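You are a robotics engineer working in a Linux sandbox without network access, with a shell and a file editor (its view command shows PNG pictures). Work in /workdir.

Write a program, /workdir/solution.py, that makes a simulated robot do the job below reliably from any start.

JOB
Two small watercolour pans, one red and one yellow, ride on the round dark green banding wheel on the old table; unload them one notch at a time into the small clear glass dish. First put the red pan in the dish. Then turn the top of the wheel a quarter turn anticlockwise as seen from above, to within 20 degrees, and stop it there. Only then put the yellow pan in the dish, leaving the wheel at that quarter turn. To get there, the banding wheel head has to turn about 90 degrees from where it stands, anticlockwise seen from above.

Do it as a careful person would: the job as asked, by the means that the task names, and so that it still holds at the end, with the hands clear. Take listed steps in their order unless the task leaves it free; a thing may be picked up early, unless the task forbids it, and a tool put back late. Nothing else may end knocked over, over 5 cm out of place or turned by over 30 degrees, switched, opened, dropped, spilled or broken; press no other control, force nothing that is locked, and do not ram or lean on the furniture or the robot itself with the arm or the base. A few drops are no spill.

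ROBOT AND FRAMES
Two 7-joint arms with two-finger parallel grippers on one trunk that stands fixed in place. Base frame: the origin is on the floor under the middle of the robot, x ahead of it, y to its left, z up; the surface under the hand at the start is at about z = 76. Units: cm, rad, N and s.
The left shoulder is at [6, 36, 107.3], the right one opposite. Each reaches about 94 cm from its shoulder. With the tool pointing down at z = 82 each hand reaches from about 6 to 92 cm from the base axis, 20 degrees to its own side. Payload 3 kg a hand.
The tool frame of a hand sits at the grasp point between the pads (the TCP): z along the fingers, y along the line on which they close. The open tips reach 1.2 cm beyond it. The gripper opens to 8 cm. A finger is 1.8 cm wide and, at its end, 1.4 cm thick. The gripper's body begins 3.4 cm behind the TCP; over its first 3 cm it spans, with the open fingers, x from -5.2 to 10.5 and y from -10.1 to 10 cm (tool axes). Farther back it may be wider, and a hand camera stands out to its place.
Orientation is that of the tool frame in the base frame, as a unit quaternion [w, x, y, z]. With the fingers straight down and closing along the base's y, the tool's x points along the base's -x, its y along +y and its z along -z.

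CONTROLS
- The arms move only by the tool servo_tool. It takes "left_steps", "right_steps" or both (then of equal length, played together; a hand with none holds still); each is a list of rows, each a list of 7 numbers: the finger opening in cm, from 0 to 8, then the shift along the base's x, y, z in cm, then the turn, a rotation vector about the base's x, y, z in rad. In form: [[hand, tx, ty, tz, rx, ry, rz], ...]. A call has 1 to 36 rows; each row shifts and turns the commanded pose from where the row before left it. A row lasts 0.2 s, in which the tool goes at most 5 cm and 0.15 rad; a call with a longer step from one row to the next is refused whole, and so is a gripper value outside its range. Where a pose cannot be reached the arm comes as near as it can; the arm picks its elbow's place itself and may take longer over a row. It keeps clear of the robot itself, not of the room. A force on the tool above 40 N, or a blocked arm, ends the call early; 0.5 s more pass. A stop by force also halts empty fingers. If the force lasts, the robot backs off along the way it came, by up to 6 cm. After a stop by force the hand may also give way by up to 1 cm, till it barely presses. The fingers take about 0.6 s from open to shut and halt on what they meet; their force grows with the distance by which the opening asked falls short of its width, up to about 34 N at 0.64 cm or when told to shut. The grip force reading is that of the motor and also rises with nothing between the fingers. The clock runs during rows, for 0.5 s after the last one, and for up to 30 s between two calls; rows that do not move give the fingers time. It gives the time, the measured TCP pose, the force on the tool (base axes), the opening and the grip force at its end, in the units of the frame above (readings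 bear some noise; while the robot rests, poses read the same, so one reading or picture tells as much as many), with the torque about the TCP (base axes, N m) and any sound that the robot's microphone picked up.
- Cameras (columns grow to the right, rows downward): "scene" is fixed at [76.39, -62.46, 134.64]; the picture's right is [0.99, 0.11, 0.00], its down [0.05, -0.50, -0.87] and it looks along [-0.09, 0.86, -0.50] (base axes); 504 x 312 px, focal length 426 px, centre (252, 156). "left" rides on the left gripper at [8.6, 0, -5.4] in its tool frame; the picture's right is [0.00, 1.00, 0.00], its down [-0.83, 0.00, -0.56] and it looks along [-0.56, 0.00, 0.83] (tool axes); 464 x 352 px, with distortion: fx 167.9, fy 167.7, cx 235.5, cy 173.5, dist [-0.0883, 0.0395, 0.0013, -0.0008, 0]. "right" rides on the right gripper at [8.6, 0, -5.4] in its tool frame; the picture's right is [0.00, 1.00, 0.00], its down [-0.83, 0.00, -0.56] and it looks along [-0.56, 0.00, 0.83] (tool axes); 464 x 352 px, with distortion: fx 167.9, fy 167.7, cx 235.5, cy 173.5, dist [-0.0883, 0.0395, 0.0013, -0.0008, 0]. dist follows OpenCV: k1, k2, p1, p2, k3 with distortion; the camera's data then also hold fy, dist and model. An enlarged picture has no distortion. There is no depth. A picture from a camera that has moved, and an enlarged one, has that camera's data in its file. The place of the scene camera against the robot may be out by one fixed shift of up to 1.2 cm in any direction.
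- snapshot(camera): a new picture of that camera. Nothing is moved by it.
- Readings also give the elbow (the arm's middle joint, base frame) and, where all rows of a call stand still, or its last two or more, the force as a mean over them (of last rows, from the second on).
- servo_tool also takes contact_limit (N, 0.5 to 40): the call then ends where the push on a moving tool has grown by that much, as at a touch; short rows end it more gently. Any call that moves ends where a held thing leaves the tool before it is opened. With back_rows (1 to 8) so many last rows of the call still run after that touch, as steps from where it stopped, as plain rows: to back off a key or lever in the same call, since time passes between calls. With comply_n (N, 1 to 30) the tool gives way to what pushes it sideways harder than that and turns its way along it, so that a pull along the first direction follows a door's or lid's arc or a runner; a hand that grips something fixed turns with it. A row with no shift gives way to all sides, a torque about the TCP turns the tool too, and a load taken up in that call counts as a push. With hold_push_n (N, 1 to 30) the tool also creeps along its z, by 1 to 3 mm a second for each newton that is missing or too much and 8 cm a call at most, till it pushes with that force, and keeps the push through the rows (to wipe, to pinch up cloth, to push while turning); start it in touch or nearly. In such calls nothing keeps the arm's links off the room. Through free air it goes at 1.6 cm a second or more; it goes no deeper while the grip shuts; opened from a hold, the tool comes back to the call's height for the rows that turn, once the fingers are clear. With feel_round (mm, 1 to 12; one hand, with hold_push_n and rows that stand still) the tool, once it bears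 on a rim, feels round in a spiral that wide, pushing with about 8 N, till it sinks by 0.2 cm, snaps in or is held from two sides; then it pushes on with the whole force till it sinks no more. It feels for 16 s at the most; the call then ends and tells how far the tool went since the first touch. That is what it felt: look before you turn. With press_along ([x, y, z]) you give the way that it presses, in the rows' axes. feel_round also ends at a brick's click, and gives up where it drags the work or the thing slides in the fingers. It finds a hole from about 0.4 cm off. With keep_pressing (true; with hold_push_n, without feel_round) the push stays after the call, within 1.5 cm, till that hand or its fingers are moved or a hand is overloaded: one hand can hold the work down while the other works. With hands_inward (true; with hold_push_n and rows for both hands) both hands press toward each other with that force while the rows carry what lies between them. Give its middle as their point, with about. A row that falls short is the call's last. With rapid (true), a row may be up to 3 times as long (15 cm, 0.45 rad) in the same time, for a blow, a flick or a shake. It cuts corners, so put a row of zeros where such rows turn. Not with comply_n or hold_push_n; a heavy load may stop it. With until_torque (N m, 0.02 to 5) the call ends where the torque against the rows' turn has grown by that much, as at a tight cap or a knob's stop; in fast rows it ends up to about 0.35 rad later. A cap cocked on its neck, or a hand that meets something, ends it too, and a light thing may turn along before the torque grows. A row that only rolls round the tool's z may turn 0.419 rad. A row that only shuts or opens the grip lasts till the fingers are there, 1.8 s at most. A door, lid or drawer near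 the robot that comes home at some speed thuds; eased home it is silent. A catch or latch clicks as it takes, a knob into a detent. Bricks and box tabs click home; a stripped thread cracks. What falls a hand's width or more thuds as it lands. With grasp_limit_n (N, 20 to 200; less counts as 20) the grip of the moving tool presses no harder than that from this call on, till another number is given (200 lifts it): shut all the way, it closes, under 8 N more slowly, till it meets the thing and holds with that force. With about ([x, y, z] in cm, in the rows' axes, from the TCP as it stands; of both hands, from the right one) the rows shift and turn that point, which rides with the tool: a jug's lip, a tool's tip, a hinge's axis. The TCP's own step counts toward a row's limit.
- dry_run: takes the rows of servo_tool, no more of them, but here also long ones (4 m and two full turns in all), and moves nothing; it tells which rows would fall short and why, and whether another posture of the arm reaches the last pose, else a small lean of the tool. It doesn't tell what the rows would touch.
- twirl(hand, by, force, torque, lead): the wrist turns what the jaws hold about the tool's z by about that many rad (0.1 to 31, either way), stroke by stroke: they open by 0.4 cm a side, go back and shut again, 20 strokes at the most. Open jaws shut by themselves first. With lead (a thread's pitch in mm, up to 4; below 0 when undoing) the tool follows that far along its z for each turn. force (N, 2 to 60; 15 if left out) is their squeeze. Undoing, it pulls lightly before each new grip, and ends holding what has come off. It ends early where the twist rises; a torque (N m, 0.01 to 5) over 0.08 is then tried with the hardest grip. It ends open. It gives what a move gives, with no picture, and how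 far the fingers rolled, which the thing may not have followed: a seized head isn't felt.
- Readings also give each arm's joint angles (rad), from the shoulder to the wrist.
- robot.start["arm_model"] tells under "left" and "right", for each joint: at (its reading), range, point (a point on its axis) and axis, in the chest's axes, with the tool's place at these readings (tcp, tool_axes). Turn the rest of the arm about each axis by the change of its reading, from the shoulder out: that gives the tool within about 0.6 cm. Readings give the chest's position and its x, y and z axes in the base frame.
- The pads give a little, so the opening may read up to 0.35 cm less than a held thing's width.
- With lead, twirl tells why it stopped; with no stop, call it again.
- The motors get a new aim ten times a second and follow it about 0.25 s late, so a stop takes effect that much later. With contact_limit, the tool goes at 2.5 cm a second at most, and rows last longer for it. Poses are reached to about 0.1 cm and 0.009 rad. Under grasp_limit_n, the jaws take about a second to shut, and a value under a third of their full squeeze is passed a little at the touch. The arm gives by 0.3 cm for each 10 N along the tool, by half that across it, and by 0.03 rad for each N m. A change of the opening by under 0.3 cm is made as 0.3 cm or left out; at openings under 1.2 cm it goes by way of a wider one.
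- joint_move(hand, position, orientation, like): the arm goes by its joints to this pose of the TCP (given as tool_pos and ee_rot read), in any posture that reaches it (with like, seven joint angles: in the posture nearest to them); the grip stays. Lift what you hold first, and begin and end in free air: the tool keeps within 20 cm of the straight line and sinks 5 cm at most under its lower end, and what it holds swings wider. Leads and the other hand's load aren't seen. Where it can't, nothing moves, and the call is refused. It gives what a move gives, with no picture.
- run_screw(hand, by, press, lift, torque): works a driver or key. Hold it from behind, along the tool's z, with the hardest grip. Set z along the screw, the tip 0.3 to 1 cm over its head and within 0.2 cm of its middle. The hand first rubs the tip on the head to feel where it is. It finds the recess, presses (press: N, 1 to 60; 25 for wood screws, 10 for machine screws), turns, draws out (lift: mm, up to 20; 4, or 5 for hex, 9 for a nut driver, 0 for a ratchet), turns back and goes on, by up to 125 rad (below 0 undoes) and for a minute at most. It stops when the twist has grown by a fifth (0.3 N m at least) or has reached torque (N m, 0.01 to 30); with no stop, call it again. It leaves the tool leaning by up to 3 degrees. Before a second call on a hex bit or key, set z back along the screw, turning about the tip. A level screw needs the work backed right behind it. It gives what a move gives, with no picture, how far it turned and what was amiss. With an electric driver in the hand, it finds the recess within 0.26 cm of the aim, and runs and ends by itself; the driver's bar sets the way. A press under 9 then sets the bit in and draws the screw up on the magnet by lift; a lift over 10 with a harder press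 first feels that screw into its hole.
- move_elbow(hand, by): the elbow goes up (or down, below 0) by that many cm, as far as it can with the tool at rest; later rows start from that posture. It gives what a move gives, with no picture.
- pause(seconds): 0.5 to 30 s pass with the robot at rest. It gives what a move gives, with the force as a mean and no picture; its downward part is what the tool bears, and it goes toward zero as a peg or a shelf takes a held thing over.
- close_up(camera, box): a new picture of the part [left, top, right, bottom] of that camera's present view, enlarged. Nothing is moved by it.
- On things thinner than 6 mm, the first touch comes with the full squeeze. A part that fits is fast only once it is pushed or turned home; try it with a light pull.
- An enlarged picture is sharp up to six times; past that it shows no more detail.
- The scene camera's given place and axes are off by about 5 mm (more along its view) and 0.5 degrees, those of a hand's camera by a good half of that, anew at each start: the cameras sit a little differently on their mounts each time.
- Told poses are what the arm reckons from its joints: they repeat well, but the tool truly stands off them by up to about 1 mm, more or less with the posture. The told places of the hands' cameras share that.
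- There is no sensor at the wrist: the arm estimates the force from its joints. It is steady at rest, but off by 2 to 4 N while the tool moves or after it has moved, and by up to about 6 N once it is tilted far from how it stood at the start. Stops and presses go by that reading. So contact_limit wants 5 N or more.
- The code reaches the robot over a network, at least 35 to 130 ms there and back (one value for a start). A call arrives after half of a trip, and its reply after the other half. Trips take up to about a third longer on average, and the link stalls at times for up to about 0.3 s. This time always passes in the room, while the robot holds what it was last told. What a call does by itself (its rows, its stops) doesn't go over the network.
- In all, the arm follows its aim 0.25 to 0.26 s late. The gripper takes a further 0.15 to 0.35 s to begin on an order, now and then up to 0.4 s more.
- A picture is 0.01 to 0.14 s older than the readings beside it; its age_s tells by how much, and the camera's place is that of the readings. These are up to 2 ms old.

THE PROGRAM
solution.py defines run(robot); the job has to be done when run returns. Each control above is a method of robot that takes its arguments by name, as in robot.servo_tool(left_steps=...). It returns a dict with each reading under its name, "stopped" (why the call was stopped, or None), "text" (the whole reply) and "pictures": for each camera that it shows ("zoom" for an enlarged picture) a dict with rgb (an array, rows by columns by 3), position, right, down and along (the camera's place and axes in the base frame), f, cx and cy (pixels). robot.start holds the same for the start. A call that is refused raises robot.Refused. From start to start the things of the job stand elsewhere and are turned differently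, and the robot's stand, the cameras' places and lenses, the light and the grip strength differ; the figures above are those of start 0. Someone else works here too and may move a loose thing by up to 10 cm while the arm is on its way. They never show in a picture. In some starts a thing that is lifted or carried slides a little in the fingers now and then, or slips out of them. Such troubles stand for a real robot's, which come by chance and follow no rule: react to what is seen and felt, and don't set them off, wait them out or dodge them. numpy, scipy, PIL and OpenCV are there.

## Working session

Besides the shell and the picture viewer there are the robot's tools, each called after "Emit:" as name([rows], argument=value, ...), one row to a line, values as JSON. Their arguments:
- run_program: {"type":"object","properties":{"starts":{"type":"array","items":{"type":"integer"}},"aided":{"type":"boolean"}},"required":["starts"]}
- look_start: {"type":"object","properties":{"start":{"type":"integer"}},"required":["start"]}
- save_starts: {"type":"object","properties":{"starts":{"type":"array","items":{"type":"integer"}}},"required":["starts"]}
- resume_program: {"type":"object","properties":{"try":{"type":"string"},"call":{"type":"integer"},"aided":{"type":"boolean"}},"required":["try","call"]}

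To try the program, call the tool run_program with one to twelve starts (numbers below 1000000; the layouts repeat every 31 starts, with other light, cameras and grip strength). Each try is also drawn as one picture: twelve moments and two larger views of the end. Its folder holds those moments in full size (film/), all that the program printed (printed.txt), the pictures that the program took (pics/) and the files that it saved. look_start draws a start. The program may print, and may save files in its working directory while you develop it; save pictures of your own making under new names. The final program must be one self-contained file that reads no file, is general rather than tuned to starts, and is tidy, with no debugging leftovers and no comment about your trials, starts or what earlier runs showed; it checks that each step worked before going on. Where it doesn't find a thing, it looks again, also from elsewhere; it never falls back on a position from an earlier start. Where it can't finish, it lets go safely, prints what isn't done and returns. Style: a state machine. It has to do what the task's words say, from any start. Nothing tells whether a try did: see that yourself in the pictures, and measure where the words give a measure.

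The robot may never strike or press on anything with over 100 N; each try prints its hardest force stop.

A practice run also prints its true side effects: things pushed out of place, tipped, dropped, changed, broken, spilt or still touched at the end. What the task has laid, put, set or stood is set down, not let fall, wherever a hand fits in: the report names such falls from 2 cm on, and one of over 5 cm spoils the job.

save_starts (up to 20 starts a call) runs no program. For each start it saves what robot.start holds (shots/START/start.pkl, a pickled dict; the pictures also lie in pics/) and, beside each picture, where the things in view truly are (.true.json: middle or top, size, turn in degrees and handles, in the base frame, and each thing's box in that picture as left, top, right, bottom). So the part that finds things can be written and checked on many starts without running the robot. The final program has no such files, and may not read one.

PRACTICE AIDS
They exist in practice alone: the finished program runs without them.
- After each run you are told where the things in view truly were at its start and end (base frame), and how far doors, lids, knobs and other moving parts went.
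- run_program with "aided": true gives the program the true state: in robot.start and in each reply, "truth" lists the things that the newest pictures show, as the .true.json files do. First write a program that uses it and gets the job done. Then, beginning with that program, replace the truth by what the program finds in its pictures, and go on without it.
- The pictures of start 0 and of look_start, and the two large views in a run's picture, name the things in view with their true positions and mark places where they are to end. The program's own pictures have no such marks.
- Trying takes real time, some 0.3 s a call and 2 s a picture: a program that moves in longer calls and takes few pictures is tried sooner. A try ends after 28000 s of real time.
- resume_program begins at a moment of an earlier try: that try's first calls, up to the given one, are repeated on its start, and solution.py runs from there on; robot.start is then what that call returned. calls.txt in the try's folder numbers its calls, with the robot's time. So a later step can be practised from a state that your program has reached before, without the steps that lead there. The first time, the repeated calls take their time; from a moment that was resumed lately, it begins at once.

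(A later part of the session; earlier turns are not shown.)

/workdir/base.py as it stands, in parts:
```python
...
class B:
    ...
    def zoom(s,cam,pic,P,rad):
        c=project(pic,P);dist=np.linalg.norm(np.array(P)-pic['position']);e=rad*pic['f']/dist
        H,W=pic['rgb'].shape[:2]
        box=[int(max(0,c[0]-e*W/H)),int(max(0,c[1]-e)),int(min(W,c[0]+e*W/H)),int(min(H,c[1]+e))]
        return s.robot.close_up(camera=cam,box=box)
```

View /workdir/runs/021_start4711/film.png

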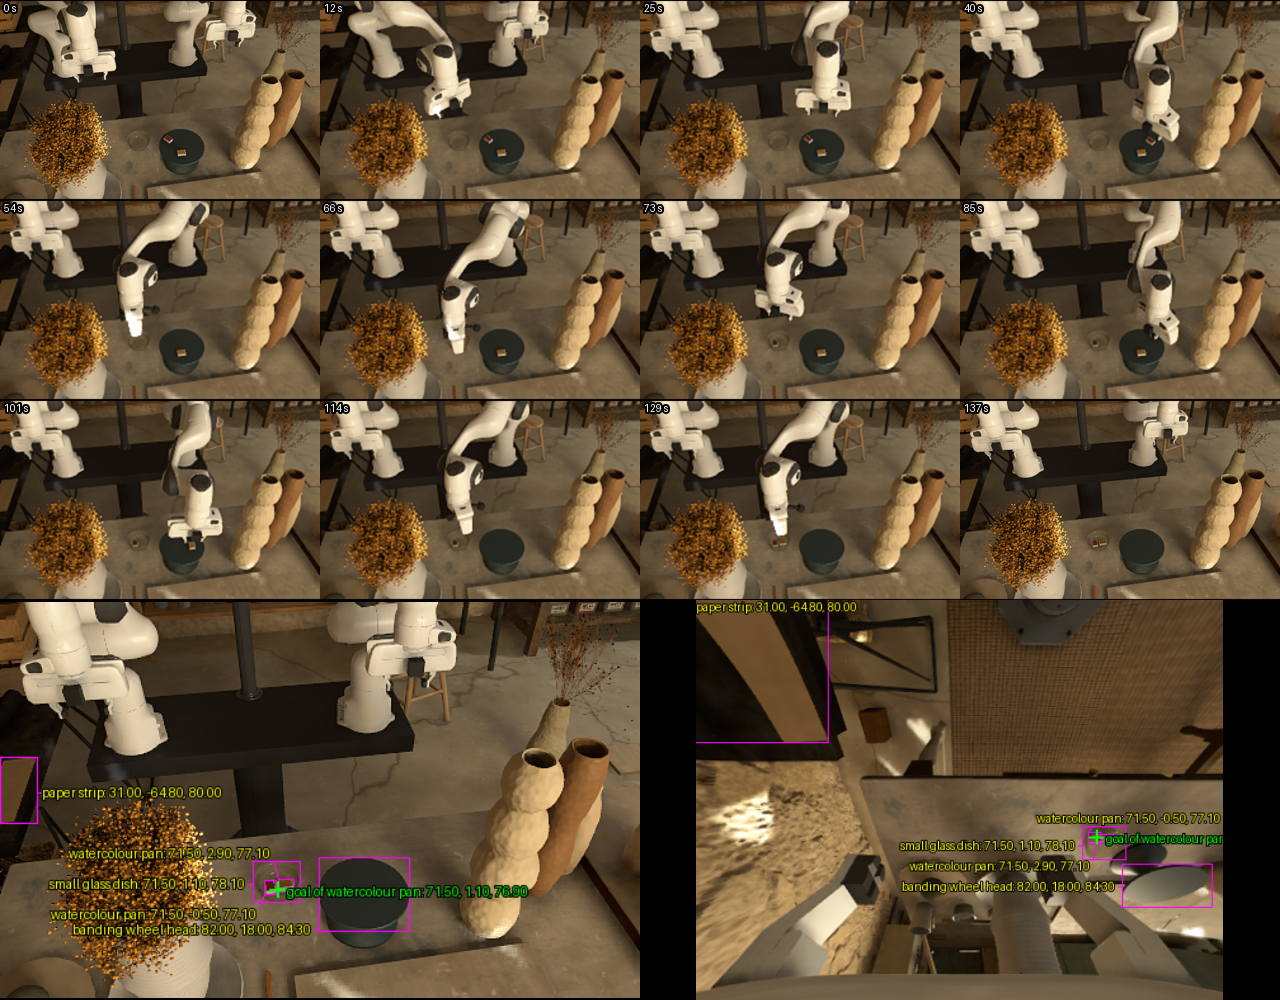

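```bash
cd /workdir && cat runs/0{18,19,20,21}_start*/printed.txt | sed 's/[0-9]\+ degrees/N degrees/' | sort | uniq -c; for d in runs/0{18,19,20,21}_start*; do cmp -s $d/solution.py solution.py || echo differs $d; done; grep -n -E "^(import|from) |print\(" solution.py; python3 - <<'E'
import glob
from PIL import Image
ds=sorted(glob.glob('/workdir/runs/021_start*'))
M=Image.new('RGB',(4*309,3*235))
for i,d in enumerate(ds):
    f=sorted(glob.glob(d+'/pics/*zoom.png'))[-1]
    M.paste(Image.open(f).convert('RGB').resize((309,235)),((i%4)*309,(i//4)*235))
M.save('/workdir/v/m021.png')
E
```

```text
     43 Both pans are in the dish; the wheel is turned by N degrees.
6:from collections import Counter
7:from dataclasses import dataclass, field, replace
9:import cv2
10:import numpy as np
11:from scipy import ndimage
12:from scipy.spatial.transform import Rotation
737:        print(f"The {self.colour} pan slipped out of the fingers.")
1082:        print(f"Both pans are in the dish; the wheel is turned by {np.degrees(self.turned):.0f} degrees.")
1097:        print(f"Stopped because {self.trouble}. Not done: "
```

View /workdir/v/m021.png

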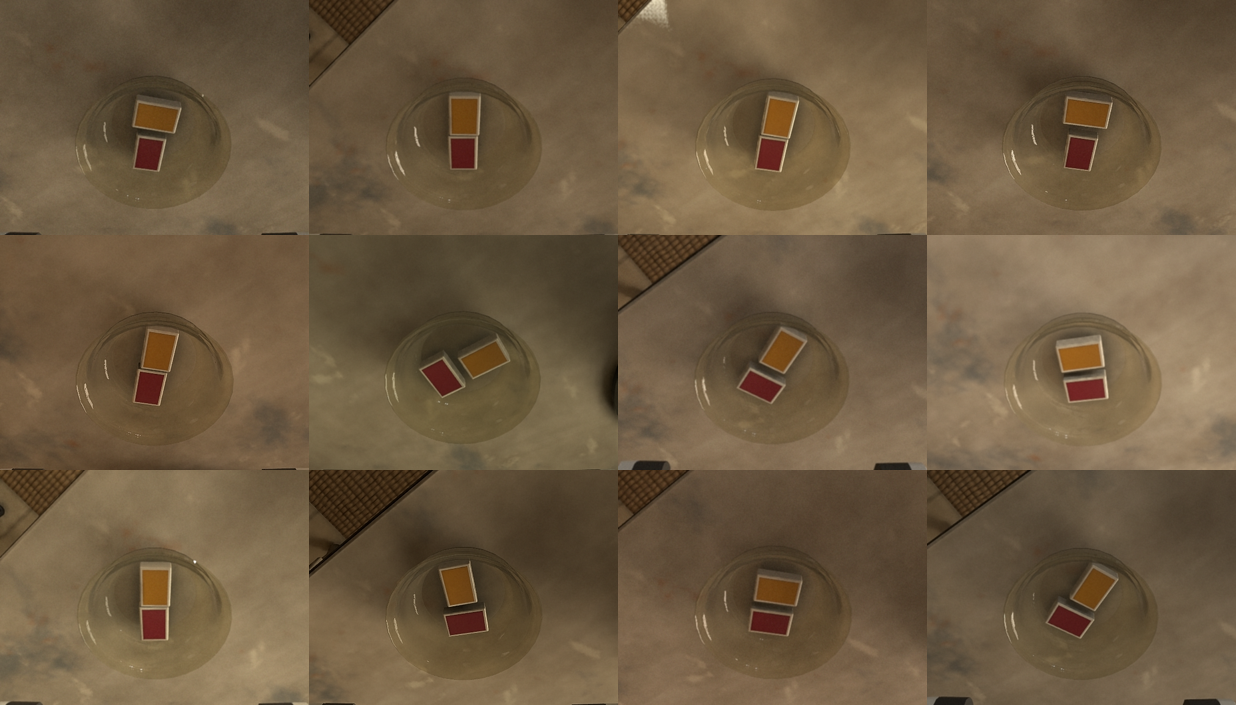

